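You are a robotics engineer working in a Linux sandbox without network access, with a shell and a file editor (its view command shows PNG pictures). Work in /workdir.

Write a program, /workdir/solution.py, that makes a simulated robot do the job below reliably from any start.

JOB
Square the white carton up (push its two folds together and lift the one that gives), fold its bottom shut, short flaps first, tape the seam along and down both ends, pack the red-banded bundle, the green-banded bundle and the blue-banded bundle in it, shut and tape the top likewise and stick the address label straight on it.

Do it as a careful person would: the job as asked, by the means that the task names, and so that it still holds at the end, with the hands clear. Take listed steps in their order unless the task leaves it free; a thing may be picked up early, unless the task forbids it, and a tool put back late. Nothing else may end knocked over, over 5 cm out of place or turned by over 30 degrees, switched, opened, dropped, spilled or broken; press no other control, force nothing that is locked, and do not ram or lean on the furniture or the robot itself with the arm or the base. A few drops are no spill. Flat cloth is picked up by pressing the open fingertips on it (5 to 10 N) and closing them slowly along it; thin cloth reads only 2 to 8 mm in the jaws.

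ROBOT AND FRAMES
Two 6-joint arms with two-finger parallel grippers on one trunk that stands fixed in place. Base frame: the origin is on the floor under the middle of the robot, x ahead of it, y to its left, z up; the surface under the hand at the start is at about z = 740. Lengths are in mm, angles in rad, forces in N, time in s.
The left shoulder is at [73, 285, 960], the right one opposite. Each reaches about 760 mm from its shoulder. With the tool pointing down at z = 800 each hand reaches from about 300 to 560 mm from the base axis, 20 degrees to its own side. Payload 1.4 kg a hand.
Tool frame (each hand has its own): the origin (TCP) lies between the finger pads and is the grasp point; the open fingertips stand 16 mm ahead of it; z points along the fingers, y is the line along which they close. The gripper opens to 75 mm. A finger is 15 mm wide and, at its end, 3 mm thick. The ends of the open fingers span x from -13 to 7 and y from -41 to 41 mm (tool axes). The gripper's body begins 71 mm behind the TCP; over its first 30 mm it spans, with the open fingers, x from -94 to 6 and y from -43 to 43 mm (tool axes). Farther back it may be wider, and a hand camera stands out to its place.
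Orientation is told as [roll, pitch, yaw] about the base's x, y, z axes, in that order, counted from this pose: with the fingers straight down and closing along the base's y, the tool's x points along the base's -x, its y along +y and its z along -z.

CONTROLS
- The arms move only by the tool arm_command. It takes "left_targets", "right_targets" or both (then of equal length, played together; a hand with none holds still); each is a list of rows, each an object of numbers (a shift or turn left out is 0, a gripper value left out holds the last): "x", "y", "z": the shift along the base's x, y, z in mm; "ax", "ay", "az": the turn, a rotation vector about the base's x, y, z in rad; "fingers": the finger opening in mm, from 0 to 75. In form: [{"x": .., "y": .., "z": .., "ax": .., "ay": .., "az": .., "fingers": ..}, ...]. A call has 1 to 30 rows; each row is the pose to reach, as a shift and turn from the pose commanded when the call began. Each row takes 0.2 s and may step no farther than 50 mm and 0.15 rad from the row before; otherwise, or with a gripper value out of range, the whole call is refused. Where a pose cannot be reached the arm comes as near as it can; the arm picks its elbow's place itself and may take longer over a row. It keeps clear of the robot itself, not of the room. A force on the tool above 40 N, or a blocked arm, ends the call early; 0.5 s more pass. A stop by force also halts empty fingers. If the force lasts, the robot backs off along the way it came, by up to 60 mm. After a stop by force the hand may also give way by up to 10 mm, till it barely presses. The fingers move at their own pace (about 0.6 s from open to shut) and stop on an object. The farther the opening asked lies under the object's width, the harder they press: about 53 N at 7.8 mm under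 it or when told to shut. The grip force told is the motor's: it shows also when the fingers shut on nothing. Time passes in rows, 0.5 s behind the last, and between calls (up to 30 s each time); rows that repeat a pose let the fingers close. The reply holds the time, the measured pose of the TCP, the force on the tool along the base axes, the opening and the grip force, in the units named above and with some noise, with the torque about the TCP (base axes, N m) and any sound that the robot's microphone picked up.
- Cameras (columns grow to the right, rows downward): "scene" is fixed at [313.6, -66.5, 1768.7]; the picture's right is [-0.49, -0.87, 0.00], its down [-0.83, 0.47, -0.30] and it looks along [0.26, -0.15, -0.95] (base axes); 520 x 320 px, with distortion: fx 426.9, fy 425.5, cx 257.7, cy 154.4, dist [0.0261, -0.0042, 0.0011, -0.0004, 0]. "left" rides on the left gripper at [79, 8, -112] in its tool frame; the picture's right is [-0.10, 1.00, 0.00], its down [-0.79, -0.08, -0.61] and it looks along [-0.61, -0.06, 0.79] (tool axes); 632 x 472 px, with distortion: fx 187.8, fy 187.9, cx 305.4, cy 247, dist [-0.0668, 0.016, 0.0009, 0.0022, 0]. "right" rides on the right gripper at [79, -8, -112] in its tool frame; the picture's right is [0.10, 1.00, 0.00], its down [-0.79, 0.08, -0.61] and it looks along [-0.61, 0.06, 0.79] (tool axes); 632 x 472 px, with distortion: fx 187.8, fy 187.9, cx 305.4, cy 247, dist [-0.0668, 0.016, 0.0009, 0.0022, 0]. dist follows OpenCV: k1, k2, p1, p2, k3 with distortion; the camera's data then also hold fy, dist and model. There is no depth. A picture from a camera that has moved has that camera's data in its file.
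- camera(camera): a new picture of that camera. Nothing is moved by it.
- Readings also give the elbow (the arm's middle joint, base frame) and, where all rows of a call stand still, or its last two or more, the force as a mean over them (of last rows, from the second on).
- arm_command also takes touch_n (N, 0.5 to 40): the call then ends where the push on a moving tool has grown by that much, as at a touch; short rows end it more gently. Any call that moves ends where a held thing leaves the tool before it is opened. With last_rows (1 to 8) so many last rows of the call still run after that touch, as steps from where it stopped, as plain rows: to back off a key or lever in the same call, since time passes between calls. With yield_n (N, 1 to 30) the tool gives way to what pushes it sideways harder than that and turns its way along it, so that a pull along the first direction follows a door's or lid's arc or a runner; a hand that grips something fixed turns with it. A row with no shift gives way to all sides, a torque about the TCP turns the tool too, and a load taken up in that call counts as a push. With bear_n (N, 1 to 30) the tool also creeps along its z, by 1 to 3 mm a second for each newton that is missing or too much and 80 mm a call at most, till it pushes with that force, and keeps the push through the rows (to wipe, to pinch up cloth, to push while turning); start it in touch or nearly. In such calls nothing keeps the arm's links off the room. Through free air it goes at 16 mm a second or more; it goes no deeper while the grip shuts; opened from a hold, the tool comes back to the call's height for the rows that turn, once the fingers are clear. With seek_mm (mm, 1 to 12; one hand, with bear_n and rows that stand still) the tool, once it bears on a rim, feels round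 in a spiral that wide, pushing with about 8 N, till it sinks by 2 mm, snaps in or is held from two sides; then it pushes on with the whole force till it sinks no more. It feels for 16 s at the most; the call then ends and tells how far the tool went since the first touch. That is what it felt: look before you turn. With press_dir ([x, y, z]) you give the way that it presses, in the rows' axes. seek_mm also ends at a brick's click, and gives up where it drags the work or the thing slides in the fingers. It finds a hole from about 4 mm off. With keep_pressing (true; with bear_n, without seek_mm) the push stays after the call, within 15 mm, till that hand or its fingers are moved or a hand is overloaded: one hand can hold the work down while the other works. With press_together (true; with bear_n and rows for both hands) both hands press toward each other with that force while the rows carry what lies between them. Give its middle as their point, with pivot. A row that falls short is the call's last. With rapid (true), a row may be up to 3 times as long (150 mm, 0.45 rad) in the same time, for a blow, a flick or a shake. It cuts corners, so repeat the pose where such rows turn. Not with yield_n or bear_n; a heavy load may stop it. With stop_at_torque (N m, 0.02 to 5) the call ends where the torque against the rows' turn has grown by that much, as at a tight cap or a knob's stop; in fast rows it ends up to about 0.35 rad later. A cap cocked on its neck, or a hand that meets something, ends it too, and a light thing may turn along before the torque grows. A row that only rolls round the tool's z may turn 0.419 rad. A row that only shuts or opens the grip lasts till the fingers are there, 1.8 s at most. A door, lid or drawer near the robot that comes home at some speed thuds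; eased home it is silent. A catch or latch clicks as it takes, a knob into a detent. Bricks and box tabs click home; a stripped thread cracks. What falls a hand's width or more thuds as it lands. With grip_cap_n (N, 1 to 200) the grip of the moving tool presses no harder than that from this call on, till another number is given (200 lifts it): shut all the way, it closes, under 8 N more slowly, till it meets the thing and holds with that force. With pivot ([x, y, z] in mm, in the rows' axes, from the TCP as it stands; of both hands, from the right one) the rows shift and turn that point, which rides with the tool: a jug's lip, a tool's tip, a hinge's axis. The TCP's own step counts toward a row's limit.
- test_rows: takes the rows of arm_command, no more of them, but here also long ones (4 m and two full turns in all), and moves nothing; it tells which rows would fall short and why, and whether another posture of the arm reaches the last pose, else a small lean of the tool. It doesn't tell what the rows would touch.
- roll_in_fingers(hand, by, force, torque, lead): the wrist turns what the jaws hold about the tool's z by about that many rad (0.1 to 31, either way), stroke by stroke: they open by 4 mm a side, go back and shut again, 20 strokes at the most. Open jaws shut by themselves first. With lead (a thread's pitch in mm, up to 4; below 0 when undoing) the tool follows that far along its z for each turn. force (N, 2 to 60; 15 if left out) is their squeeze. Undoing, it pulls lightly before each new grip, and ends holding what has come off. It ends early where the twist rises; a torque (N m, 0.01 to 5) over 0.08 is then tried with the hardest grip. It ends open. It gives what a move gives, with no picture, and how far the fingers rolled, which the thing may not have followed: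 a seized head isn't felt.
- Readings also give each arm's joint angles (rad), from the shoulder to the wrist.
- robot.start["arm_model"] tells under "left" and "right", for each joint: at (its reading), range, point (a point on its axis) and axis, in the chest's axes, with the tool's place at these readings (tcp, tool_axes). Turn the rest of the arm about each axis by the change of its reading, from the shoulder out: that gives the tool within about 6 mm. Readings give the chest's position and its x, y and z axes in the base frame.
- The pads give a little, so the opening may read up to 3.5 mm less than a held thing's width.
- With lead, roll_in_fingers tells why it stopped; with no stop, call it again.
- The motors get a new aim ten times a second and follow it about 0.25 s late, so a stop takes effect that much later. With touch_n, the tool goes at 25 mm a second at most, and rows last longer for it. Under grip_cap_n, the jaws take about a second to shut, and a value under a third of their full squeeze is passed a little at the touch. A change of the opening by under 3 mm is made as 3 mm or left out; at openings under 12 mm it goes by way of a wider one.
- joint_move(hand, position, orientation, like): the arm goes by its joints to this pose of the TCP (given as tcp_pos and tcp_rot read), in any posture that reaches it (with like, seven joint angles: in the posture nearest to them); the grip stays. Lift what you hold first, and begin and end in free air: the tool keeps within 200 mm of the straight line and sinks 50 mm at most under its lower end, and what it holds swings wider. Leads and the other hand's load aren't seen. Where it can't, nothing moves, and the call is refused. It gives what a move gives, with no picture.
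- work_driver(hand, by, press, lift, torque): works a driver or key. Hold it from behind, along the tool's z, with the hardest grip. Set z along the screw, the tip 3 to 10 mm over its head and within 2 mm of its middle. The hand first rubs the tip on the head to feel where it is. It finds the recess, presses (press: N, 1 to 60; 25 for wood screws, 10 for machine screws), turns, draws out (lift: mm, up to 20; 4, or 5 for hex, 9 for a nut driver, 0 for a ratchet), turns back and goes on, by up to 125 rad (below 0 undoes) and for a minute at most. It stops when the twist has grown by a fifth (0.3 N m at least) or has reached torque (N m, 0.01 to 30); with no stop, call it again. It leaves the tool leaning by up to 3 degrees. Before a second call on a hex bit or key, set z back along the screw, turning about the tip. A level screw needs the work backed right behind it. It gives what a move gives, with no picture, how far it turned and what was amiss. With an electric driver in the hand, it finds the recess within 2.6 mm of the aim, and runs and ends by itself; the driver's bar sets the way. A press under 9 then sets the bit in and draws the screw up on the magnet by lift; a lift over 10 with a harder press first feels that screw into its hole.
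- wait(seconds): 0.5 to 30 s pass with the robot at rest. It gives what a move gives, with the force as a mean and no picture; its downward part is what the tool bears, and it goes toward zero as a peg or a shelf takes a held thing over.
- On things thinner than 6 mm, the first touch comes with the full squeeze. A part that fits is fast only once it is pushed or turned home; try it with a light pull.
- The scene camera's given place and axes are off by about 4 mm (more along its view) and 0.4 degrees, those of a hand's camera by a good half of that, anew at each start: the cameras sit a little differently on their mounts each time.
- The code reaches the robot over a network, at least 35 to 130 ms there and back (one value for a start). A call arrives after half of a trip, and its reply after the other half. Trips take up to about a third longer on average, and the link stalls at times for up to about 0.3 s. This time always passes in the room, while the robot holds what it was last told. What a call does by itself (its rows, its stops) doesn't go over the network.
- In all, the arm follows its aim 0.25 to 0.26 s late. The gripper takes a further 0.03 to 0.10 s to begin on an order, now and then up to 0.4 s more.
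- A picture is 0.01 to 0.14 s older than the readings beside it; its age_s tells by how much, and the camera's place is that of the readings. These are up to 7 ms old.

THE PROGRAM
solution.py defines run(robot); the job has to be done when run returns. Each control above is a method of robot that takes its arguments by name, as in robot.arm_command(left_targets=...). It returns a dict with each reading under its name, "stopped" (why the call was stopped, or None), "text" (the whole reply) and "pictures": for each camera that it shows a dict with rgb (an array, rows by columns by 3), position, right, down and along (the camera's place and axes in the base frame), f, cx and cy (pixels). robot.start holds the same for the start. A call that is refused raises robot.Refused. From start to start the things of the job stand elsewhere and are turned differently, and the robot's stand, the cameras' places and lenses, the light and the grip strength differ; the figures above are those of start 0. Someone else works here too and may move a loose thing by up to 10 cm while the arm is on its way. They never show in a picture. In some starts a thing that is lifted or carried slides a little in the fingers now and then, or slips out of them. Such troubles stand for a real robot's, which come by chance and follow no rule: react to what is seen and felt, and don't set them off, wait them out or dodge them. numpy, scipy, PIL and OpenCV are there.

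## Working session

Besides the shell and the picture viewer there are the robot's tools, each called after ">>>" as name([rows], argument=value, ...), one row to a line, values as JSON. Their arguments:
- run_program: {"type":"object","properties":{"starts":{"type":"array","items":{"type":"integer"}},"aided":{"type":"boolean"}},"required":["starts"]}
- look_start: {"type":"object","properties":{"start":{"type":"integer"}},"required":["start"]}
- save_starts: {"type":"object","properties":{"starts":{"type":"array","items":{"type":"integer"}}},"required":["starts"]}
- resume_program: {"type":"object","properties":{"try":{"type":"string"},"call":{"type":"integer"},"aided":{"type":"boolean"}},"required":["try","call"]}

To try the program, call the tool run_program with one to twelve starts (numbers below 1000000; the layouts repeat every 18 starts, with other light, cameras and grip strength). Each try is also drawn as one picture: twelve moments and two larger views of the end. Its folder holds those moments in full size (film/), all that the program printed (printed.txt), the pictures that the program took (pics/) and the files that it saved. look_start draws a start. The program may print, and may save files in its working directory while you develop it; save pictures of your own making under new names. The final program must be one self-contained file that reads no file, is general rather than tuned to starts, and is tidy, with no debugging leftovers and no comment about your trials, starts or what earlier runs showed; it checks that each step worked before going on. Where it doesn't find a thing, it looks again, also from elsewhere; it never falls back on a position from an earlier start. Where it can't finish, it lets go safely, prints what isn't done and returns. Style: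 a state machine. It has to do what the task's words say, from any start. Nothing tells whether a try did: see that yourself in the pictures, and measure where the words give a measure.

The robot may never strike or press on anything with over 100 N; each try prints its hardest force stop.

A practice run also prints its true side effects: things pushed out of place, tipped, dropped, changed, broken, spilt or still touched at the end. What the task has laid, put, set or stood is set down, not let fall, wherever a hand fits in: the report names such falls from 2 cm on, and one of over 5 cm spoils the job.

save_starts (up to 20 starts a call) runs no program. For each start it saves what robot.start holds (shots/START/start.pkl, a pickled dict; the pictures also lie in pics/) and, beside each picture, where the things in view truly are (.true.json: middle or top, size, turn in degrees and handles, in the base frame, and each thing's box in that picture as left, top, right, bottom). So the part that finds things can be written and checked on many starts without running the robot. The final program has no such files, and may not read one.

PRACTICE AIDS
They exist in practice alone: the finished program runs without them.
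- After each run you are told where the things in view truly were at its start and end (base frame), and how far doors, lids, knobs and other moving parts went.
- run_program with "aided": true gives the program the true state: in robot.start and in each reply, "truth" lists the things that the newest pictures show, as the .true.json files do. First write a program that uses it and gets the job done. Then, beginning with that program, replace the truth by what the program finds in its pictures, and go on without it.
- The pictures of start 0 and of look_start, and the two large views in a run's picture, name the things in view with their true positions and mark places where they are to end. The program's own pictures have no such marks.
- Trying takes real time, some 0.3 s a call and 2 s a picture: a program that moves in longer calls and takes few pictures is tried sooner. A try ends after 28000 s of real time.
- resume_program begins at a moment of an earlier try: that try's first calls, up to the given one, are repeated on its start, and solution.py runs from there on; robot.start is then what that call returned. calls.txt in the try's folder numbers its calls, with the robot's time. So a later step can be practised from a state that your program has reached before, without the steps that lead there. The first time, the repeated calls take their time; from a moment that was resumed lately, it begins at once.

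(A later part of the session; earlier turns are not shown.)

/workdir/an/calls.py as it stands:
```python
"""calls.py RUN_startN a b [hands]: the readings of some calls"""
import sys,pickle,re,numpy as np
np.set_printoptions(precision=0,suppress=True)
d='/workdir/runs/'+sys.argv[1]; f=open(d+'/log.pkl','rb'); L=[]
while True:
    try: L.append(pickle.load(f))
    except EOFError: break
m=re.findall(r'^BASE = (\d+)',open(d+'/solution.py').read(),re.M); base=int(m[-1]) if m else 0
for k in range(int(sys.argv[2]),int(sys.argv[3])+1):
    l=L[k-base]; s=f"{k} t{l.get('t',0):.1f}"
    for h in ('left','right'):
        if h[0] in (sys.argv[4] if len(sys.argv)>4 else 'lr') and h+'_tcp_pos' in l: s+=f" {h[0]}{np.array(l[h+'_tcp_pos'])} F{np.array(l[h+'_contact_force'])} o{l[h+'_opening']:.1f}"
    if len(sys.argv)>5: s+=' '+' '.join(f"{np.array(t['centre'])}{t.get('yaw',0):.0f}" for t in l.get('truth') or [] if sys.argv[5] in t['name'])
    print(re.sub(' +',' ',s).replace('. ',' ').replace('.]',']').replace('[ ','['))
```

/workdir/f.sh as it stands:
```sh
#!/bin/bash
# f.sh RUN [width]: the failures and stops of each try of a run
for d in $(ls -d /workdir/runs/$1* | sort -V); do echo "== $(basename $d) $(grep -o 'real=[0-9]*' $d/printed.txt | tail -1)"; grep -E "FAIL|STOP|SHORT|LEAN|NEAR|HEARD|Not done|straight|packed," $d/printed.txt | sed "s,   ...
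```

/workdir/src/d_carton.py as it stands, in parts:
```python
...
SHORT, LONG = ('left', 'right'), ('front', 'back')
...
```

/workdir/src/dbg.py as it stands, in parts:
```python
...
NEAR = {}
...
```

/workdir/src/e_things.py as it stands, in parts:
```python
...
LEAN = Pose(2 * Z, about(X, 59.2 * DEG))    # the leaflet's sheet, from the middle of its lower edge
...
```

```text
truly, parts that move: white carton back top flap turns from 90 (shut) to 0 (open) degrees: 0 at the start, -5.6 to 10.4 on the way, 6.4 at the end; white carton back wall turns from 90 (shut) to 0 (open) degrees: 178 at the start, 45 to 178 on the way, 87.6 at the end; white carton front top flap turns from 90 (shut) to 0 (open) degrees: 0 at the start, -0.1 to 18.6 on the way, 7.4 at the end; white carton left top flap turns from 90 (shut) to 0 (open) degrees: 0 at the start, 0 to 1.7 on the way, 1.2 at the end; white carton back bottom flap turns from 90 (shut) to 0 (open) degrees: 0 at the start, -5.8 to 90.3 on the way, 90.2 at the end; white carton right bottom flap turns from 90 (shut) to 0 (open) degrees: -0 at the start, -0 to 112.6 on the way, 89.9 at the end; white carton left wall turns from 90 (shut) to 0 (open) degrees: 2 at the start, 2 to 135 on the way, 89.9 at the end; white carton front bottom flap turns from 90 (shut) to 0 (open) degrees: 0 at the start, -1.5 to 90.3 on the way, 89.9 at the end

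start 132: the program ran to its end; ended at 1561 s after 783 calls; force stops 0; side effects: order carton back top is still touched; order carton front top is still touched; picture: runs/118_start132/film.png
truly, at the start (base frame, mm): red-banded bundle middle [506.0, -210.0, 757.0], turned -76.0 degrees; white carton inside top [280.0, -216.0, 818.0], turned -135.0 degrees; green-banded bundle middle [407.0, -18.0, 757.0], turned 102.0 degrees; blue-banded bundle middle [508.0, 81.0, 757.0], turned -119.0 degrees; address label middle [590.0, -110.0, 815.0], turned -135.0 degrees; white carton left bottom flap middle [276.0, -163.0, 748.0], turned to 0.0 degrees (shut 90.0, open 0.0); white carton left wall middle [336.0, -223.0, 748.0], turned to 2.0 degrees (shut 90.0, open 0.0); white carton back wall middle [205.0, -354.0, 751.0], turned to 178.0 degrees (shut 90.0, open 0.0); white carton front bottom flap middle [248.0, -185.0, 742.0], turned to 0.0 degrees (shut 90.0, open 0.0); white carton left top flap middle [396.0, -283.0, 748.0], turned to 0.0 degrees (shut 90.0, open 0.0); white carton front top flap middle [374.0, -310.0, 742.0], turned to 0.0 degrees (shut 90.0, open 0.0); white carton back bottom flap middle [142.0, -291.0, 751.0], turned to 0.0 degrees (shut 90.0, open 0.0); white carton back top flap middle [268.0, -416.0, 751.0], turned to 0.0 degrees (shut 90.0, open 0.0); carton leaflet middle [505.0, -547.0, 873.0], turned -135.0 degrees; label feeder middle [609.0, -128.0, 777.0], turned -135.0 degrees; red tape gun middle [30.0, -548.0, 769.0], turned -35.0 degrees
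truly, at the end (base frame, mm): white carton middle [345.0, -225.0, 792.0], turned 90.0 degrees; green-banded bundle middle [433.0, -275.0, 764.0], turned -88.0 degrees; blue-banded bundle middle [430.0, -226.0, 798.0], turned 90.0 degrees; address label middle [590.0, -110.0, 815.0], turned -135.0 degrees; white carton front top flap middle [384.0, -225.0, 843.0], turned to 89.7 degrees (shut 90.0, open 0.0); white carton right top flap middle [423.0, -149.0, 839.0], turned to 89.7 degrees (shut 90.0, open 0.0); white carton back top flap middle [461.0, -221.0, 843.0], turned to 90.0 degrees (shut 90.0, open 0.0); white carton left top flap middle [422.0, -296.0, 839.0], turned to 89.7 degrees (shut 90.0, open 0.0); white carton right wall middle [422.0, -111.0, 792.0], turned to 88.4 degrees (shut 90.0, open 0.0); white carton back wall middle [499.0, -220.0, 792.0], turned to 91.6 degrees (shut 90.0, open 0.0); white carton back bottom flap middle [461.0, -221.0, 742.0], turned to 90.0 degrees (shut 90.0, open 0.0); white carton left wall middle [423.0, -335.0, 792.0], turned to 88.4 degrees (shut 90.0, open 0.0); white carton left bottom flap middle [422.0, -297.0, 745.0], turned to 89.7 degrees (shut 90.0, open 0.0); red tape gun middle [604.0, -243.0, 793.0], turned 123.0 degrees; label feeder middle [609.0, -128.0, 777.0], turned -135.0 degrees; carton leaflet middle [505.0, -547.0, 873.0], turned -135.0 degrees
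truly, parts that move: white carton left bottom flap turns from 90 (shut) to 0 (open) degrees: 0 at the start, -5.8 to 99.4 on the way, 89.7 at the end; white carton left wall turns from 90 (shut) to 0 (open) degrees: 2 at the start, 2 to 135 on the way, 88.4 at the end; white carton back wall turns from 90 (shut) to 0 (open) degrees: 178 at the start, 45 to 178 on the way, 91.6 at the end; white carton front bottom flap turns from 90 (shut) to 0 (open) degrees: 0 at the start, -2.2 to 90.1 on the way, 90 at the end; white carton left top flap turns from 90 (shut) to 0 (open) degrees: 0 at the start, -0.3 to 100.2 on the way, 89.7 at the end; white carton front top flap turns from 90 (shut) to 0 (open) degrees: 0 at the start, -8.2 to 90.3 on the way, 89.7 at the end; white carton back bottom flap turns from 90 (shut) to 0 (open) degrees: 0 at the start, -5.7 to 90.3 on the way, 90 at the end; white carton back top flap turns from 90 (shut) to 0 (open) degrees: 0 at the start, -1.8 to 90.3 on the way, 90 at the end

start 134: the program ran to its end; ended at 1009 s after 476 calls; force stops 0; side effects: order carton right top is still touched; bundle red is still touched; bundle green is still touched; bundle blue is still touched; picture: runs/118_start134/film.png
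truly, at the start (base frame, mm): white carton middle [256.0, -212.0, 742.0], turned -128.0 degrees; red-banded bundle middle [496.0, 60.0, 757.0], turned -149.0 degrees; white carton inside top [221.0, -184.0, 818.0], turned -128.0 degrees; green-banded bundle middle [533.0, -80.0, 757.0], turned 131.0 degrees; blue-banded bundle middle [448.0, -121.0, 757.0], turned -61.0 degrees; address label middle [660.0, -149.0, 815.0], turned -109.0 degrees; white carton left top flap middle [345.0, -237.0, 748.0], turned to 0.0 degrees (shut 90.0, open 0.0); white carton front top flap middle [326.0, -267.0, 742.0], turned to 0.0 degrees (shut 90.0, open 0.0); white carton left wall middle [278.0, -184.0, 748.0], turned to 2.0 degrees (shut 90.0, open 0.0); white carton back top flap middle [232.0, -384.0, 751.0], turned to 0.0 degrees (shut 90.0, open 0.0); white carton left bottom flap middle [212.0, -131.0, 748.0], turned to 0.0 degrees (shut 90.0, open 0.0); white carton back wall middle [163.0, -329.0, 751.0], turned to 178.0 degrees (shut 90.0, open 0.0); white carton front bottom flap middle [187.0, -156.0, 742.0], turned to 0.0 degrees (shut 90.0, open 0.0); carton leaflet middle [509.0, -487.0, 873.0], turned -126.0 degrees; white carton back bottom flap middle [93.0, -274.0, 751.0], turned to 0.0 degrees (shut 90.0, open 0.0); label feeder middle [684.0, -158.0, 777.0], turned -109.0 degrees
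truly, at the end (base frame, mm): white carton middle [315.0, -217.0, 792.0], turned 68.0 degrees; red-banded bundle middle [113.0, 84.0, 873.0], turned 166.0 degrees; white carton inside top [386.0, -246.0, 749.0], turned 68.0 degrees; green-banded bundle middle [113.0, -7.0, 873.0], turned -14.0 degrees; blue-banded bundle middle [112.0, -102.0, 873.0], turned 1.0 degrees; address label middle [660.0, -149.0, 815.0], turned -109.0 degrees; white carton right top flap middle [428.0, -140.0, 878.0], turned to 1.5 degrees (shut 90.0, open 0.0); white carton right wall middle [429.0, -140.0, 793.0], turned to 87.7 degrees (shut 90.0, open 0.0); white carton front top flap middle [314.0, -217.0, 881.0], turned to 0.8 degrees (shut 90.0, open 0.0); white carton right bottom flap middle [416.0, -176.0, 746.0], turned to 89.7 degrees (shut 90.0, open 0.0); white carton back top flap middle [458.0, -269.0, 883.0], turned to 1.3 degrees (shut 90.0, open 0.0); red tape gun middle [561.0, -69.0, 769.0], turned 178.0 degrees; white carton front bottom flap middle [350.0, -232.0, 742.0], turned to 89.8 degrees (shut 90.0, open 0.0); white carton back wall middle [459.0, -270.0, 794.0], turned to 92.3 degrees (shut 90.0, open 0.0); white carton back bottom flap middle [424.0, -255.0, 742.0], turned to 89.5 degrees (shut 90.0, open 0.0); white carton left top flap middle [348.0, -337.0, 877.0], turned to 15.8 degrees (shut 90.0, open 0.0)
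truly, parts that move: white carton left top flap turns from 90 (shut) to 0 (open) degrees: 0 at the start, 0 to 33.8 on the way, 15.8 at the end; white carton front top flap turns from 90 (shut) to 0 (open) degrees: 0 at the start, -0.4 to 6.1 on the way, 0.8 at the end; white carton left wall turns from 90 (shut) to 0 (open) degrees: 2 at the start, 2 to 135 on the way, 87.7 at the end; white carton back top flap turns from 90 (shut) to 0 (open) degrees: 0 at the start, -1.3 to 4 on the way, 1.3 at the end; white carton left bottom flap turns from 90 (shut) to 0 (open) degrees: 0 at the start, -5.3 to 99.5 on the way, 89.7 at the end; white carton back wall turns from 90 (shut) to 0 (open) degrees: 178 at the start, 45 to 178 on the way, 92.3 at the end; white carton front bottom flap turns from 90 (shut) to 0 (open) degrees: 0 at the start, -1.7 to 90.1 on the way, 89.8 at the end; white carton back bottom flap turns from 90 (shut) to 0 (open) degrees: 0 at the start, -6.6 to 90.3 on the way, 89.5 at the end

start 135: the program ran to its end; ended at 1418 s after 770 calls; force stops 0; side effects: green-banded bundle was let fall 2 cm into its place; picture: runs/118_start135/film.png
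truly, at the start (base frame, mm): red-banded bundle middle [495.0, 30.0, 757.0], turned 66.0 degrees; white carton inside top [345.0, -142.0, 818.0], turned -135.0 degrees; green-banded bundle middle [691.0, 24.0, 757.0], turned -104.0 degrees; blue-banded bundle middle [598.0, -149.0, 757.0], turned -34.0 degrees; address label middle [735.0, -76.0, 815.0], turned -134.0 degrees; white carton back wall middle [271.0, -280.0, 751.0], turned to 178.0 degrees (shut 90.0, open 0.0); white carton left bottom flap middle [341.0, -89.0, 748.0], turned to 0.0 degrees (shut 90.0, open 0.0); white carton left wall middle [401.0, -149.0, 748.0], turned to 2.0 degrees (shut 90.0, open 0.0); white carton back top flap middle [334.0, -343.0, 751.0], turned to 0.0 degrees (shut 90.0, open 0.0); white carton back bottom flap middle [208.0, -218.0, 751.0], turned to 0.0 degrees (shut 90.0, open 0.0); white carton front top flap middle [439.0, -236.0, 742.0], turned to 0.0 degrees (shut 90.0, open 0.0); white carton front bottom flap middle [313.0, -111.0, 742.0], turned to 0.0 degrees (shut 90.0, open 0.0); white carton left top flap middle [461.0, -208.0, 748.0], turned to 0.0 degrees (shut 90.0, open 0.0); carton leaflet middle [576.0, -476.0, 873.0], turned -135.0 degrees; red tape gun middle [146.0, -551.0, 769.0], turned -23.0 degrees
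truly, at the end (base frame, mm): white carton middle [428.0, -236.0, 793.0], turned 101.0 degrees; address label middle [735.0, -76.0, 815.0], turned -134.0 degrees; carton leaflet middle [578.0, -480.0, 873.0], turned -135.0 degrees; white carton left top flap middle [519.0, -296.0, 839.0], turned to 89.7 degrees (shut 90.0, open 0.0); white carton front top flap middle [465.0, -228.0, 843.0], turned to 90.0 degrees (shut 90.0, open 0.0); letter u block middle [-18.0, -598.0, 752.0], turned -127.0 degrees; white carton left wall middle [524.0, -334.0, 792.0], turned to 92.3 degrees (shut 90.0, open 0.0)
truly, parts that move: white carton back wall turns from 90 (shut) to 0 (open) degrees: 178 at the start, 45 to 178 on the way, 87.7 at the end; white carton left bottom flap turns from 90 (shut) to 0 (open) degrees: 0 at the start, -5.5 to 99.7 on the way, 89.7 at the end; white carton left wall turns from 90 (shut) to 0 (open) degrees: 2 at the start, 2 to 135 on the way, 92.3 at the end; white carton back top flap turns from 90 (shut) to 0 (open) degrees: 0 at the start, -2.3 to 90.3 on the way, 89.8 at the end; white carton back bottom flap turns from 90 (shut) to 0 (open) degrees: 0 at the start, -5.1 to 90.3 on the way, 89.9 at the end; white carton front top flap turns from 90 (shut) to 0 (open) degrees: 0 at the start, -2 to 90.3 on the way, 90 at the end; white carton front bottom flap turns from 90 (shut) to 0 (open) degrees: 0 at the start, -1.5 to 90.1 on the way, 89.9 at the end; white carton left top flap turns from 90 (shut) to 0 (open) degrees: 0 at the start, 0 to 107.3 on the way, 89.7 at the end

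start 136: the program ran to its end; ended at 1701 s after 870 calls; force stops 1, the hardest at 40 N; side effects: green-banded bundle was let fall 2 cm into its place; picture: runs/118_start136/film.png
truly, at the start (base frame, mm): white carton middle [350.0, -273.0, 742.0], turned -122.0 degrees; red-banded bundle middle [695.0, -18.0, 757.0], turned -32.0 degrees; white carton inside top [312.0, -249.0, 818.0], turned -122.0 degrees; green-banded bundle middle [455.0, -52.0, 757.0], turned 50.0 degrees; blue-banded bundle middle [544.0, -158.0, 757.0], turned -145.0 degrees; address label middle [645.0, -217.0, 815.0], turned -109.0 degrees; white carton left wall middle [369.0, -243.0, 748.0], turned to 2.0 degrees (shut 90.0, open 0.0); white carton front top flap middle [425.0, -320.0, 742.0], turned to 0.0 degrees (shut 90.0, open 0.0); white carton left top flap middle [441.0, -288.0, 748.0], turned to 0.0 degrees (shut 90.0, open 0.0); white carton back wall middle [271.0, -400.0, 751.0], turned to 178.0 degrees (shut 90.0, open 0.0); white carton back top flap middle [346.0, -447.0, 751.0], turned to 0.0 degrees (shut 90.0, open 0.0); white carton left bottom flap middle [297.0, -198.0, 748.0], turned to 0.0 degrees (shut 90.0, open 0.0); white carton front bottom flap middle [275.0, -226.0, 742.0], turned to 0.0 degrees (shut 90.0, open 0.0); white carton back bottom flap middle [195.0, -353.0, 751.0], turned to 0.0 degrees (shut 90.0, open 0.0); label feeder middle [670.0, -226.0, 777.0], turned -109.0 degrees; carton leaflet middle [659.0, -560.0, 873.0], turned -139.0 degrees
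truly, at the end (base frame, mm): white carton middle [281.0, -332.0, 793.0], turned 111.0 degrees; address label middle [317.0, -313.0, 845.0], turned -160.0 degrees; white carton left top flap middle [376.0, -372.0, 839.0], turned to 89.7 degrees (shut 90.0, open 0.0); white carton front top flap middle [317.0, -319.0, 843.0], turned to 89.9 degrees (shut 90.0, open 0.0); white carton back top flap middle [387.0, -286.0, 843.0], turned to 89.6 degrees (shut 90.0, open 0.0); white carton left wall middle [391.0, -407.0, 792.0], turned to 87.4 degrees (shut 90.0, open 0.0); white carton right top flap middle [327.0, -233.0, 839.0], turned to 89.7 degrees (shut 90.0, open 0.0); white carton back wall middle [422.0, -272.0, 792.0], turned to 92.6 degrees (shut 90.0, open 0.0); white carton right wall middle [312.0, -198.0, 792.0], turned to 87.4 degrees (shut 90.0, open 0.0); red tape gun middle [201.0, -631.0, 769.0], turned -46.0 degrees; white carton back bottom flap middle [387.0, -286.0, 742.0], turned to 89.9 degrees (shut 90.0, open 0.0)
truly, parts that move: white carton left wall turns from 90 (shut) to 0 (open) degrees: 2 at the start, 2 to 135 on the way, 87.4 at the end; white carton front top flap turns from 90 (shut) to 0 (open) degrees: 0 at the start, -2 to 90.3 on the way, 89.9 at the end; white carton left top flap turns from 90 (shut) to 0 (open) degrees: 0 at the start, 0 to 98.2 on the way, 89.7 at the end; white carton back wall turns from 90 (shut) to 0 (open) degrees: 178 at the start, 45 to 178 on the way, 92.6 at the end; white carton back top flap turns from 90 (shut) to 0 (open) degrees: 0 at the start, -1.4 to 90.1 on the way, 89.6 at the end; white carton left bottom flap turns from 90 (shut) to 0 (open) degrees: 0 at the start, -5.4 to 100.4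 on the way, 89.7 at the end; white carton front bottom flap turns from 90 (shut) to 0 (open) degrees: 0 at the start, -2.6 to 90.1 on the way, 89.9 at the end; white carton back bottom flap turns from 90 (shut) to 0 (open) degrees: 0 at the start, -4.2 to 90.3 on the way, 89.9 at the end

start 138: the program ran to its end; ended at 1172 s after 629 calls; force stops 0; side effects: none; picture: runs/118_start138/film.png
truly, at the start (base frame, mm): red-banded bundle middle [666.0, -37.0, 757.0], turned -79.0 degrees; white carton inside top [321.0, -184.0, 818.0], turned -121.0 degrees; green-banded bundle middle [521.0, -51.0, 757.0], turned 119.0 degrees; blue-banded bundle middle [588.0, -323.0, 757.0], turned 115.0 degrees; address label middle [741.0, -181.0, 815.0], turned -140.0 degrees; white carton back wall middle [282.0, -335.0, 751.0], turned to 178.0 degrees (shut 90.0, open 0.0); white carton back bottom flap middle [206.0, -289.0, 751.0], turned to 0.0 degrees (shut 90.0, open 0.0); white carton left bottom flap middle [305.0, -133.0, 748.0], turned to 0.0 degrees (shut 90.0, open 0.0); white carton front bottom flap middle [284.0, -161.0, 742.0], turned to 0.0 degrees (shut 90.0, open 0.0); white carton left wall middle [378.0, -176.0, 748.0], turned to 2.0 degrees (shut 90.0, open 0.0); white carton back top flap middle [358.0, -381.0, 751.0], turned to 0.0 degrees (shut 90.0, open 0.0); white carton front top flap middle [436.0, -252.0, 742.0], turned to 0.0 degrees (shut 90.0, open 0.0); white carton left top flap middle [451.0, -220.0, 748.0], turned to 0.0 degrees (shut 90.0, open 0.0); red tape gun middle [193.0, -541.0, 769.0], turned -36.0 degrees
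truly, at the end (base frame, mm): white carton middle [463.0, -206.0, 792.0], turned 118.0 degrees; blue-banded bundle middle [536.0, -163.0, 798.0], turned 118.0 degrees; address label middle [741.0, -181.0, 815.0], turned -140.0 degrees; white carton front top flap middle [470.0, -202.0, 880.0], turned to 12.6 degrees (shut 90.0, open 0.0); white carton left top flap middle [562.0, -233.0, 841.0], turned to 87.7 degrees (shut 90.0, open 0.0); white carton left wall middle [581.0, -266.0, 792.0], turned to 87.4 degrees (shut 90.0, open 0.0); white carton right top flap middle [494.0, -98.0, 854.0], turned to 66.9 degrees (shut 90.0, open 0.0); white carton back top flap middle [595.0, -128.0, 881.0], turned to 0.1 degrees (shut 90.0, open 0.0); white carton right bottom flap middle [496.0, -101.0, 745.0], turned to 89.7 degrees (shut 90.0, open 0.0); white carton back wall middle [595.0, -128.0, 792.0], turned to 92.6 degrees (shut 90.0, open 0.0); white carton right wall middle [477.0, -68.0, 792.0], turned to 87.4 degrees (shut 90.0, open 0.0); label feeder middle [758.0, -201.0, 777.0], turned -140.0 degrees; carton leaflet middle [653.0, -560.0, 873.0], turned -136.0 degrees; red tape gun middle [203.0, -497.0, 769.0], turned -4.0 degrees
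truly, parts that move: white carton back wall turns from 90 (shut) to 0 (open) degrees: 178 at the start, 45 to 178 on the way, 92.6 at the end; white carton back bottom flap turns from 90 (shut) to 0 (open) degrees: 0 at the start, -4.2 to 90.3 on the way, 90 at the end; white carton left bottom flap turns from 90 (shut) to 0 (open) degrees: 0 at the start, -5.3 to 100.8 on the way, 89.7 at the end; white carton front bottom flap turns from 90 (shut) to 0 (open) degrees: 0 at the start, -1.5 to 90.1 on the way, 90 at the end; white carton left wall turns from 90 (shut) to 0 (open) degrees: 2 at the start, 2 to 135 on the way, 87.4 at the end; white carton back top flap turns from 90 (shut) to 0 (open) degrees: 0 at the start, -2.5 to 4.1 on the way, 0.1 at the end; white carton front top flap turns from 90 (shut) to 0 (open) degrees: 0 at the start, -0.9 to 41.2 on the way, 12.6 at the end; white carton left top flap turns from 90 (shut) to 0 (open) degrees: 0 at the start, 0 to 97 on the way, 87.7 at the end

start 139: the program ran to its end; ended at 1607 s after 838 calls; force stops 2, the hardest at 40 N; side effects: none; picture: runs/118_start139/film.png
truly, at the start (base frame, mm): red-banded bundle middle [554.0, -24.0, 757.0], turned 110.0 degrees; white carton inside top [300.0, -204.0, 818.0], turned -134.0 degrees; green-banded bundle middle [442.0, -66.0, 757.0], turned -23.0 degrees; blue-banded bundle middle [532.0, -218.0, 757.0], turned 125.0 degrees; address label middle [667.0, -176.0, 815.0], turned -138.0 degrees; white carton left wall middle [357.0, -209.0, 748.0], turned to 2.0 degrees (shut 90.0, open 0.0); white carton back wall middle [229.0, -342.0, 751.0], turned to 178.0 degrees (shut 90.0, open 0.0); white carton front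 bottom flap middle [269.0, -173.0, 742.0], turned to 0.0 degrees (shut 90.0, open 0.0); white carton left bottom flap middle [296.0, -150.0, 748.0], turned to 0.0 degrees (shut 90.0, open 0.0); white carton front top flap middle [397.0, -296.0, 742.0], turned to 0.0 degrees (shut 90.0, open 0.0); white carton left top flap middle [418.0, -268.0, 748.0], turned to 0.0 degrees (shut 90.0, open 0.0); white carton back bottom flap middle [165.0, -281.0, 751.0], turned to 0.0 degrees (shut 90.0, open 0.0); white carton back top flap middle [292.0, -404.0, 751.0], turned to 0.0 degrees (shut 90.0, open 0.0); carton leaflet middle [522.0, -499.0, 873.0], turned -136.0 degrees; red tape gun middle [121.0, -594.0, 769.0], turned -29.0 degrees; label feeder middle [685.0, -195.0, 777.0], turned -138.0 degrees
truly, at the end (base frame, mm): white carton middle [311.0, -226.0, 792.0], turned 80.0 degrees; address label middle [359.0, -237.0, 845.0], turned 170.0 degrees; white carton left top flap middle [374.0, -314.0, 839.0], turned to 89.7 degrees (shut 90.0, open 0.0); white carton front top flap middle [349.0, -233.0, 843.0], turned to 90.0 degrees (shut 90.0, open 0.0); white carton left wall middle [367.0, -352.0, 792.0], turned to 91.1 degrees (shut 90.0, open 0.0); white carton back top flap middle [424.0, -250.0, 843.0], turned to 89.8 degrees (shut 90.0, open 0.0); carton leaflet middle [525.0, -503.0, 873.0], turned -137.0 degrees; white carton right top flap middle [399.0, -169.0, 839.0], turned to 89.7 degrees (shut 90.0, open 0.0); white carton back wall middle [462.0, -257.0, 792.0], turned to 88.9 degrees (shut 90.0, open 0.0); red tape gun middle [133.0, -607.0, 769.0], turned -28.0 degrees
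truly, parts that move: white carton left wall turns from 90 (shut) to 0 (open) degrees: 2 at the start, 2 to 135 on the way, 91.1 at the end; white carton back wall turns from 90 (shut) to 0 (open) degrees: 178 at the start, 45 to 178 on the way, 88.9 at the end; white carton front bottom flap turns from 90 (shut) to 0 (open) degrees: 0 at the start, -1.5 to 90.2 on the way, 90 at the end; white carton left bottom flap turns from 90 (shut) to 0 (open) degrees: 0 at the start, -5.4 to 99.5 on the way, 89.7 at the end; white carton front top flap turns from 90 (shut) to 0 (open) degrees: 0 at the start, -8.7 to 90.3 on the way, 90 at the end; white carton left top flap turns from 90 (shut) to 0 (open) degrees: 0 at the start, 0 to 98.6 on the way, 89.7 at the end; white carton back bottom flap turns from 90 (shut) to 0 (open) degrees: 0 at the start, -5.4 to 90.3 on the way, 90 at the end; white carton back top flap turns from 90 (shut) to 0 (open) degrees: 0 at the start, -2.6 to 90.2 on the way, 89.8 at the end

start 140: the program ran to its end; ended at 975 s after 453 calls; force stops 0; side effects: order carton left top is still touched; bundle red is still touched; bundle green is still touched; bundle blue is still touched; picture: runs/118_start140/film.png
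truly, at the start (base frame, mm): white carton middle [311.0, -248.0, 742.0], turned -135.0 degrees; red-banded bundle middle [593.0, 50.0, 757.0], turned -37.0 degrees; white carton inside top [280.0, -216.0, 818.0], turned -135.0 degrees; green-banded bundle middle [368.0, -28.0, 757.0], turned -131.0 degrees; blue-banded bundle middle [453.0, -84.0, 757.0], turned 21.0 degrees; address label middle [590.0, -110.0, 815.0], turned -135.0 degrees; white carton left wall middle [336.0, -223.0, 748.0], turned to 2.0 degrees (shut 90.0, open 0.0); white carton left bottom flap middle [276.0, -163.0, 748.0], turned to 0.0 degrees (shut 90.0, open 0.0); white carton left top flap middle [396.0, -283.0, 748.0], turned to 0.0 degrees (shut 90.0, open 0.0); white carton front bottom flap middle [248.0, -185.0, 742.0], turned to 0.0 degrees (shut 90.0, open 0.0); white carton front top flap middle [374.0, -310.0, 742.0], turned to 0.0 degrees (shut 90.0, open 0.0); white carton back wall middle [205.0, -354.0, 751.0], turned to 178.0 degrees (shut 90.0, open 0.0); white carton back bottom flap middle [142.0, -291.0, 751.0], turned to 0.0 degrees (shut 90.0, open 0.0); white carton back top flap middle [268.0, -416.0, 751.0], turned to 0.0 degrees (shut 90.0, open 0.0); label feeder middle [609.0, -128.0, 777.0], turned -135.0 degrees; carton leaflet middle [505.0, -547.0, 873.0], turned -135.0 degrees
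truly, at the end (base frame, mm): white carton middle [345.0, -207.0, 792.0], turned 75.0 degrees; red-banded bundle middle [117.0, 85.0, 873.0], turned -15.0 degrees; white carton inside top [419.0, -227.0, 748.0], turned 75.0 degrees; green-banded bundle middle [118.0, -12.0, 873.0], turned 166.0 degrees; blue-banded bundle middle [115.0, -103.0, 873.0], turned -14.0 degrees; address label middle [590.0, -110.0, 815.0], turned -135.0 degrees; white carton left top flap middle [394.0, -316.0, 874.0], turned to 25.6 degrees (shut 90.0, open 0.0); white carton left wall middle [391.0, -333.0, 793.0], turned to 87.7 degrees (shut 90.0, open 0.0); white carton front top flap middle [345.0, -207.0, 881.0], turned to 1.2 degrees (shut 90.0, open 0.0); white carton back top flap middle [494.0, -242.0, 882.0], turned to 0.7 degrees (shut 90.0, open 0.0); white carton left bottom flap middle [399.0, -295.0, 746.0], turned to 89.7 degrees (shut 90.0, open 0.0); white carton back wall middle [495.0, -242.0, 793.0], turned to 92.3 degrees (shut 90.0, open 0.0); white carton front bottom flap middle [382.0, -217.0, 742.0], turned to 89.8 degrees (shut 90.0, open 0.0); white carton back bottom flap middle [458.0, -232.0, 742.0], turned to 89.8 degrees (shut 90.0, open 0.0); white carton right top flap middle [448.0, -117.0, 878.0], turned to 1.2 degrees (shut 90.0, open 0.0); white carton right bottom flap middle [441.0, -154.0, 746.0], turned to 89.7 degrees (shut 90.0, open 0.0)
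truly, parts that move: white carton left wall turns from 90 (shut) to 0 (open) degrees: 2 at the start, 2 to 135 on the way, 87.7 at the end; white carton left bottom flap turns from 90 (shut) to 0 (open) degrees: 0 at the start, -5.6 to 101.4 on the way, 89.7 at the end; white carton left top flap turns from 90 (shut) to 0 (open) degrees: 0 at the start, 0 to 43.3 on the way, 25.6 at the end; white carton front bottom flap turns from 90 (shut) to 0 (open) degrees: 0 at the start, -1.8 to 90.1 on the way, 89.8 at the end; white carton front top flap turns from 90 (shut) to 0 (open) degrees: 0 at the start, -0.2 to 6 on the way, 1.2 at the end; white carton back wall turns from 90 (shut) to 0 (open) degrees: 178 at the start, 45 to 178 on the way, 92.3 at the end; white carton back bottom flap turns from 90 (shut) to 0 (open) degrees: 0 at the start, -4.5 to 90.3 on the way, 89.8 at the end; white carton back top flap turns from 90 (shut) to 0 (open) degrees: 0 at the start, -1.7 to 3.9 on the way, 0.7 at the end

start 141: the program ran to its end; ended at 1457 s after 728 calls; force stops 0; side effects: none; picture: runs/118_start141/film.png
truly, at the start (base frame, mm): red-banded bundle middle [480.0, 35.0, 757.0], turned 9.0 degrees; white carton inside top [315.0, -251.0, 818.0], turned -135.0 degrees; green-banded bundle middle [403.0, -64.0, 757.0], turned -131.0 degrees; blue-banded bundle middle [527.0, -207.0, 757.0], turned 146.0 degrees; address label middle [626.0, -145.0, 815.0], turned -135.0 degrees; white carton left bottom flap middle [311.0, -198.0, 748.0], turned to 0.0 degrees (shut 90.0, open 0.0); white carton front bottom flap middle [284.0, -220.0, 742.0], turned to 0.0 degrees (shut 90.0, open 0.0); white carton left wall middle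 [371.0, -258.0, 748.0], turned to 2.0 degrees (shut 90.0, open 0.0); white carton back bottom flap middle [178.0, -326.0, 751.0], turned to 0.0 degrees (shut 90.0, open 0.0); white carton back wall middle [240.0, -389.0, 751.0], turned to 178.0 degrees (shut 90.0, open 0.0); white carton left top flap middle [431.0, -318.0, 748.0], turned to 0.0 degrees (shut 90.0, open 0.0); white carton front top flap middle [409.0, -346.0, 742.0], turned to 0.0 degrees (shut 90.0, open 0.0); white carton back top flap middle [303.0, -452.0, 751.0], turned to 0.0 degrees (shut 90.0, open 0.0); label feeder middle [644.0, -163.0, 777.0], turned -135.0 degrees; carton leaflet middle [540.0, -582.0, 873.0], turned -135.0 degrees; red tape gun middle [66.0, -583.0, 769.0], turned -35.0 degrees
truly, at the end (base frame, mm): white carton middle [393.0, -248.0, 792.0], turned 95.0 degrees; address label middle [438.0, -243.0, 845.0], turned -175.0 degrees; white carton left top flap middle [477.0, -315.0, 839.0], turned to 89.8 degrees (shut 90.0, open 0.0); white carton front top flap middle [431.0, -244.0, 843.0], turned to 90.1 degrees (shut 90.0, open 0.0); white carton left wall middle [480.0, -353.0, 792.0], turned to 90.3 degrees (shut 90.0, open 0.0); white carton back top flap middle [508.0, -239.0, 843.0], turned to 90.0 degrees (shut 90.0, open 0.0); carton leaflet middle [540.0, -582.0, 873.0], turned -135.0 degrees; white carton right top flap middle [463.0, -168.0, 839.0], turned to 89.8 degrees (shut 90.0, open 0.0); red tape gun middle [63.0, -585.0, 769.0], turned -33.0 degrees
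truly, parts that move: white carton left bottom flap turns from 90 (shut) to 0 (open) degrees: 0 at the start, -5.7 to 99.5 on the way, 89.7 at the end; white carton front bottom flap turns from 90 (shut) to 0 (open) degrees: 0 at the start, -1.4 to 90 on the way, 90 at the end; white carton left wall turns from 90 (shut) to 0 (open) degrees: 2 at the start, 2 to 135 on the way, 90.3 at the end; white carton back bottom flap turns from 90 (shut) to 0 (open) degrees: 0 at the start, -3.2 to 90.3 on the way, 90 at the end; white carton back wall turns from 90 (shut) to 0 (open) degrees: 178 at the start, 45 to 178 on the way, 89.7 at the end; white carton left top flap turns from 90 (shut) to 0 (open) degrees: 0 at the start, 0 to 99.6 on the way, 89.8 at the end; white carton front top flap turns from 90 (shut) to 0 (open) degrees: 0 at the start, -2 to 90.3 on the way, 90.1 at the end; white carton back top flap turns from 90 (shut) to 0 (open) degrees: 0 at the start, -5.5 to 90.3 on the way, 90 at the end

start 142: the program ran to its end; ended at 1621 s after 808 calls; force stops 0; side effects: none; picture: runs/118_start142/film.png
truly, at the start (base frame, mm): white carton middle [331.0, -301.0, 742.0], turned -124.0 degrees; red-banded bundle middle [580.0, -15.0, 757.0], turned 122.0 degrees; white carton inside top [294.0, -276.0, 818.0], turned -124.0 degrees; green-banded bundle middle [369.0, -58.0, 757.0], turned -133.0 degrees; blue-banded bundle middle [483.0, -144.0, 757.0], turned -157.0 degrees; address label middle [680.0, -128.0, 815.0], turned -164.0 degrees; white carton left bottom flap middle [280.0, -224.0, 748.0], turned to 0.0 degrees (shut 90.0, open 0.0); white carton front bottom flap middle [257.0, -251.0, 742.0], turned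 to 0.0 degrees (shut 90.0, open 0.0); white carton left wall middle [350.0, -272.0, 748.0], turned to 2.0 degrees (shut 90.0, open 0.0); white carton back bottom flap middle [173.0, -375.0, 751.0], turned to 0.0 degrees (shut 90.0, open 0.0); white carton back wall middle [247.0, -425.0, 751.0], turned to 178.0 degrees (shut 90.0, open 0.0); white carton left top flap middle [421.0, -319.0, 748.0], turned to 0.0 degrees (shut 90.0, open 0.0); white carton front top flap middle [404.0, -350.0, 742.0], turned to 0.0 degrees (shut 90.0, open 0.0); white carton back top flap middle [320.0, -475.0, 751.0], turned to 0.0 degrees (shut 90.0, open 0.0); carton leaflet middle [491.0, -555.0, 873.0], turned -133.0 degrees; red tape gun middle [69.0, -581.0, 769.0], turned -41.0 degrees
truly, at the end (base frame, mm): white carton middle [371.0, -277.0, 792.0], turned 70.0 degrees; address label middle [418.0, -290.0, 845.0], turned 155.0 degrees; white carton left top flap middle [417.0, -369.0, 839.0], turned to 89.7 degrees (shut 90.0, open 0.0); white carton front top flap middle [407.0, -290.0, 843.0], turned to 89.8 degrees (shut 90.0, open 0.0); white carton left wall middle [405.0, -405.0, 792.0], turned to 87.4 degrees (shut 90.0, open 0.0); white carton back top flap middle [481.0, -310.0, 843.0], turned to 89.7 degrees (shut 90.0, open 0.0); carton leaflet middle [491.0, -556.0, 873.0], turned -134.0 degrees; white carton right top flap middle [471.0, -232.0, 839.0], turned to 89.7 degrees (shut 90.0, open 0.0); white carton back wall middle [517.0, -324.0, 792.0], turned to 92.6 degrees (shut 90.0, open 0.0); red tape gun middle [68.0, -580.0, 769.0], turned -40.0 degrees
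truly, parts that move: white carton left bottom flap turns from 90 (shut) to 0 (open) degrees: 0 at the start, -5.6 to 100.4 on the way, 89.7 at the end; white carton front bottom flap turns from 90 (shut) to 0 (open) degrees: 0 at the start, -2.5 to 90.3 on the way, 90 at the end; white carton left wall turns from 90 (shut) to 0 (open) degrees: 2 at the start, 2 to 135 on the way, 87.4 at the end; white carton back bottom flap turns from 90 (shut) to 0 (open) degrees: 0 at the start, -4.5 to 90.3 on the way, 90 at the end; white carton back wall turns from 90 (shut) to 0 (open) degrees: 178 at the start, 45 to 178 on the way, 92.6 at the end; white carton left top flap turns from 90 (shut) to 0 (open) degrees: 0 at the start, 0 to 97.4 on the way, 89.7 at the end; white carton front top flap turns from 90 (shut) to 0 (open) degrees: 0 at the start, -7.2 to 90.3 on the way, 89.8 at the end; white carton back top flap turns from 90 (shut) to 0 (open) degrees: 0 at the start, -2.6 to 90.3 on the way, 89.7 at the end
```

```bash
cd /workdir && ./f.sh 118 150 9
```

```text
== 118_start128 real=1705
 92 the green-banded bundle was not gripped @shelve:1691 < bring_on:1677 < to_shelf:1624 < move_bundle:1611
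STOP 379 stopped in row 9 (right hand): the arm was blocked; the commanded pose is now the measured one
STOP 384 stopped in row 6 (right hand): the arm was blocked; the commanded pose is now the measured one
STOP 388 stopped in row 5 (right hand): the arm was blocked; the commanded pose is now the measured one
STOP 394 stopped in row 4 (right hand): the arm was blocked; the commanded pose is now the measured one
 397 Stopped a move was cut short: stopped in row 4 (right hand): the arm was blocked; the commanded pose is now the measured one @tape:2563 < roll:25
STOP 398 stopped in row 1 (right hand): the arm was blocked; the commanded pose is now the measured one
 420 the tape does not keep the flaps shut @check_tape:2600
STOP 615 stopped in row 7 (right hand): the held thing left the tool; the commanded pose is now the measured one
== 118_start130 real=1824
STOP 297 stopped in row 5 (right hand): the arm was blocked (arm near the robot's body); the commanded pose is now the measured one
HEARD 367 snap
STOP 520 stopped in row 3 (left hand): the arm was blocked (hand on something outside); the commanded pose is now the measured one
 522 Stopped a move was cut short: stopped in row 3 (left hand): the arm was blocked (hand on something outside); the commanded pose is now the measur
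NEAR 552 left wall 0
LEAN 633 right up to 6 N forearm 
LEAN 634 right up to 5 N forearm 
LEAN 636 right up to 5 N forearm 
LEAN 637 right up to 5 N forearm 
== 118_start131 real=1578
 85 the green-banded bundle is not where it was @shelve:1691 < bring_on:1677 < to_shelf:1624 < move_bundle:1611
 170 the carton's flap was not gripped @stand_up:2042 < carry_carton:1961 < pinch_flap:1955
 364 the tape gun is not where it was @take_gun:2402 < move_gun:2385 < free_gun:2370 < draw_gun:2361
 455 the tape gun is not where it was @take_gun:2402 < move_gun:2385 < free_gun:2370 < draw_gun:2361
 540 the tape gun is not where it was @take_gun:2402 < move_gun:2385 < free_gun:2370 < draw_gun:2361
== 118_start132 real=2078
 87 the green-banded bundle is not where it was @shelve:1691 < bring_on:1677 < to_shelf:1624 < move_bundle:1611
STOP 467 stopped in row 1 (left hand): the arm was blocked (hand on something outside); the commanded pose is now the measured one
 472 the carton gives way under the gun @tape:2587 < roll_steadied:2553 < roll:2545
HEARD 475 snap
 515 the hands cannot turn the carton over here @turn_over:2725 < roll_carton:2697
 767 the tape gun is lost @take_gun:2393 < find_gun:2288
 783 the tape gun is lost @take_gun:2393 < find_gun:2288
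== 118_start134 real=1420
 71 the red-banded bundle is not where it was @shelve:1691 < bring_on:1677 < to_shelf:1624 < move_bundle:1611
NEAR 393 right wall 2
NEAR 394 right wall -2
NEAR 395 right wall -6
NEAR 396 right wall -5
STOP 404 stopped in row 5 (left hand): the arm was blocked (hand on something outside); the commanded pose is now the measured one
STOP 410 stopped in row 3 (left hand): the arm was blocked (hand on something outside); the commanded pose is now the measured one
STOP 414 stopped in row 16 (left hand): the arm was blocked (hand on something outside); the commanded pose is now the measured one
 419 the carton gives way under the gun @tape:2587 < roll_steadied:2553 < roll:2545
== 118_start135 real=1893
HEARD 381 snap
STOP 584 stopped in row 2 (left hand): the arm was blocked (hand on something outside); the commanded pose is now the measured one
 587 Stopped a move was cut short: stopped in row 2 (left hand): the arm was blocked (hand on something outside); the commanded pose is now the measur
LEAN 610 right up to 5 N forearm 
LEAN 614 right up to 4 N forearm 
LEAN 615 right up to 4 N forearm 
LEAN 616 right up to 4 N forearm 
STOP 698 stopped in row 1 (left hand): the arm was blocked (hand on something outside); the commanded pose is now the measured one
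HEARD 703 rip, snap, rip
== 118_start136 real=2291
HEARD 381 snap
 637 the carton gives way under the gun @tape:2567 < roll:2545
STOP 648 stopped in row 1 (right hand): the force on the tool passed its limit at 40 N (the readings are from after the stop); the commanded pose is n
 663 the tape does not run down the right end @check_tape:2611
HEARD 757 rip, snap, rip
HEARD 763 snap
The carton is packed, taped and labelled.
== 118_start138 real=1509
STOP 104 stopped in row 26 (right hand): the arm was blocked (hand on something outside); the commanded pose is now the measured one
 106 Stopped a move was cut short: stopped in row 26 (right hand): the arm was blocked (hand on something outside); the commanded pose is now the meas
 111 the red-banded bundle is not where it was @shelve:1691 < bring_on:1677 < draw_nearer:1665 < draw_along:1474
 116 the red-banded bundle is not where it was @shelve:1691 < bring_on:1677 < to_shelf:1624 < move_bundle:1611
STOP 326 stopped in row 9 (right hand): the arm was blocked (arm near the robot's body); the commanded pose is now the measured one
HEARD 393 snap
 579 a flap does not give @fold_long:2211 < bear:2133
STOP 626 stopped in row 7 (left hand): the arm was blocked (hand on something outside); the commanded pose is now the measured one
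 629 Stopped a move was cut short: stopped in row 7 (left hand): the arm was blocked (hand on something outside); the commanded pose is now the measur
== 118_start139 real=2076
 88 the green-banded bundle is not where it was @shelve:1691 < bring_on:1677 < to_shelf:1624 < move_bundle:1611
HEARD 393 snap
HEARD 751 rip, snap, rip
HEARD 757 snap
STOP 764 stopped in row 2 (right hand): the force on the tool passed its limit at 40 N (the readings are from after the stop); the commanded pose is n
 766 Stopped a move was cut short: stopped in row 2 (right hand): the force on the tool passed its limit at 40 N (the readings are from after the stop
STOP 776 stopped in row 1 (right hand): the force on the tool passed its limit at 40 N (the readings are from after the stop); the commanded pose is n
The carton is packed, taped and labelled.
== 118_start140 real=1406
NEAR 100 right wall -14
NEAR 102 right wall -15
HEARD 389 snap
 444 the carton has slipped from between the hands @turn_over:2725 < roll_carton:2698 < carry_between:2681
 447 no free way for the right arm @review_carton:2732 < look_from:1312 < travel:663 < way:656
 449 no free way for the right arm @review_carton:2732 < look_from:1312 < travel:663 < way:656
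 451 no free way for the right arm @review_carton:2732 < look_from:1312 < travel:663 < way:656
 453 no free way for the right arm @review_carton:2732 < look_from:1312 < travel:663 < way:656
== 118_start141 real=1929
STOP 107 stopped in row 6 (right hand): the held thing left the tool; the commanded pose is now the measured one
 109 something has slipped from the right hand @shelve:1691 < bring_on:1677 < to_shelf:1624 < move_bundle:1612
HEARD 382 snap
NEAR 417 left wall -1
HEARD 654 rip, snap, rip
HEARD 660 snap
The carton is packed, taped and labelled.
== 118_start142 real=2151
HEARD 398 snap
LEAN 617 right up to 4 N forearm 
LEAN 618 right up to 6 N forearm 
LEAN 619 right up to 6 N forearm 
HEARD 712 rip, snap, rip
HEARD 718 snap
The carton is packed, taped and labelled.
```

```bash
cd /workdir && cat > t.sh <<'E'
#!/bin/bash
# t.sh RUN a b [width]: the printed lines between two calls
awk -v a=$2 -v b=$3 '{ if (match($0,/\[[0-9]+\]|^(STOP|SHORT|NEAR|LEAN|HEARD|  FAIL) [0-9]+/)) { s=substr($0,RSTART,RLENGTH); gsub(/[^0-9]/,"",s); c=s+0 } if (c>=a && c<=b) print }' /workdir/runs/$1/printed.txt | grep -v '^ *$' | grep -v sight_carton | sed 's/  */ /g; s/the commanded pose is now the measured one//; s/stopped in //' | cut -c1-${4:-150}
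E
chmod +x t.sh; ./t.sh 118_start130 500 523; python3 an/calls.py 118_start130 514 521 l; echo; ./t.sh 118_start135 570 588;  python3 an/calls.py 118_start135 579 585 l; ./t.sh 118_start135 694 704; echo; ./t.sh 118_start132 460 475; python3 an/calls.py 118_start132 463 472
```

```text
 [504] line up 0.42 0.47 [ 520. -188. 793.49] -76 | [ 522. -190. 793.] yaw -76 th 88 L0 R0 F-0 B1 | l2,1,-2 r2,-1,-0
[504] -> fold_short t=0 real=1252
 [513] 3 0.0 | [ 522. -190. 793.] yaw -76 th 88 L27 R0 F-0 B1 | l0,-2,-2 r2,2,0
 [515] 5 -1.0 | [ 522. -190. 793.] yaw -76 th 88 L61 R0 F-0 B1 | l-3,-2,-9 r2,2,0
 [517] 7 -0.9 | [ 525. -191. 793.] yaw -77 th 88 L78 R0 F-0 B1 | l-1,-0,10 r1,2,0
 [518] 7 0.3 | [ 525. -191. 793.] yaw -77 th 88 L78 R0 F-0 B1 | l-1,1,9 r1,2,0
 [519] 7 1.4 | [ 525. -191. 793.] yaw -77 th 88 L79 R0 F-0 B1 | l-0,1,10 r1,2,0
STOP 520 row 3 (left hand): the arm was blocked (hand on something outside); 
 FAIL 522 Stopped a move was cut short: row 3 (left hand): the arm was blocked (hand on something outside);  at: fold_short:2178 < bear:2126 < follow:
fold_short: a move was cut short: row 3 (left hand): the arm was blocked (hand on something outside); 
514 t995.4 l[492 -157 908] F[-2 1 7] o0.0
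515 t996.4 l[496 -169 892] F[-1 0 4] o0.0
516 t997.4 l[497 -175 880] F[-4 5 8] o0.0
517 t998.7 l[501 -179 864] F[-4 4 8] o0.0
518 t1000.0 l[502 -178 862] F[-7 4 11] o0.0
519 t1001.2 l[501 -179 861] F[-3 1 12] o0.0
520 t1002.9 l[506 -185 857] F[1 -1 1] o0.0
521 t1003.8 l[507 -187 862] F[1 -1 1] o0.0

 [572] 3 0.0 | [ 498. -160. 793.] yaw -79 th 92 L99 R90 F0 B-1 | l-0,0,-3 r0,1,-13
 [579] 3 0.0 | [ 498. -160. 792.] yaw -79 th 92 L98 R90 F23 B-1 | l-3,-4,-4 r-0,1,-13
 [581] 5 -1.0 | [ 498. -160. 792.] yaw -79 th 92 L104 R91 F44 B-1 | l0,-4,1 r0,-0,-16
STOP 584 row 2 (left hand): the arm was blocked (hand on something outside); 
 FAIL 587 Stopped a move was cut short: row 2 (left hand): the arm was blocked (hand on something outside);  at: fold_long:2211 < bear:2126 < follow:5
fold_long: a move was cut short: row 2 (left hand): the arm was blocked (hand on something outside); 
579 t1062.4 l[402 -151 959] F[-3 2 11] o74.0
580 t1063.3 l[423 -148 948] F[-1 0 10] o74.4
581 t1064.3 l[427 -147 947] F[-7 3 10] o74.9
582 t1067.7 l[432 -155 964] F[-0 -3 11] o73.9
583 t1068.6 l[439 -156 964] F[-4 -1 13] o73.7
584 t1070.0 l[438 -157 977] F[0 -1 1] o74.7
585 t1070.8 l[437 -158 979] F[-0 -0 1] o75.0
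 [695] -126.0 -21.0 -10.0 3.0 | [ 514. -179. 792.] yaw -85 th 92 L90 R90 F90 B90 | l1,-1,-1 r7,-7,-6
 [697] -126.0 -21.0 -10.0 8.0 | [ 514. -180. 792.] yaw -85 th 92 L90 R90 F90 B90 | l0,0,-0 r1,-6,-6
STOP 698 row 1 (left hand): the arm was blocked (hand on something outside); 
HEARD 703 rip, snap, rip
 [703] -126.0 -55.0 0.0 8.0 1.0 | [ 509. -215. 792.] yaw -80 th 92 L90 R90 F90 B90 | l2,1,-1 r32,-24,-3
 FAIL 703 Failed the carton gives way under the gun at: tape:2587 < roll_steadied:2553 < roll:2545
tape: the carton gives way under the gun

 [464] -126.0 -21.0 -10.0 3.0 | [ 382. -229. 866.] yaw -97 th 92 L90 R90 F90 B90 | l2,2,3 r5,0,-6
 [466] -126.0 -21.0 -10.0 8.0 | [ 381. -230. 866.] yaw -97 th 92 L90 R90 F90 B90 | l1,3,3 r2,1,-6
STOP 467 row 1 (left hand): the arm was blocked (hand on something outside); 
 [472] -126.0 -55.0 0.0 8.0 1.0 | [ 373. -261. 866.] yaw -95 th 92 L90 R90 F90 B90 | l2,2,2 r30,-27,-4
 FAIL 472 Failed the carton gives way under the gun at: tape:2587 < roll_steadied:2553 < roll:2545
tape: the carton gives way under the gun
HEARD 475 snap
463 t942.5 l[394 -175 932] F[1 -2 11] o0.0 r[439 96 890] F[-0 -1 -4] o21.8
464 t943.9 l[394 -175 932] F[0 1 10] o0.0 r[441 83 884] F[-1 -1 -4] o21.8
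465 t945.2 l[396 -173 930] F[-2 -2 11] o0.0 r[441 83 884] F[1 3 -6] o21.8
466 t946.4 l[395 -173 930] F[-2 -2 10] o0.0 r[440 80 885] F[2 12 -6] o21.8
467 t947.7 l[396 -182 941] F[0 -1 -0] o0.0 r[440 84 876] F[-0 -1 -3] o21.8
468 t948.5 l[395 -182 939] F[3 -2 0] o0.0 r[439 82 877] F[1 2 -4] o21.8
469 t949.3 l[396 -181 939] F[1 -0 0] o0.0 r[438 81 878] F[-1 -1 -3] o21.8
470 t950.5 l[396 -181 939] F[1 -2 1] o0.0 r[438 48 883] F[-0 -0 -3] o21.8
471 t954.0 l[395 -174 931] F[-2 -2 8] o0.0 r[438 48 883] F[0 1 -4] o21.8
472 t955.4 l[395 -174 931] F[0 -3 9] o0.0 r[437 46 879] F[2 5 -6] o21.8
```

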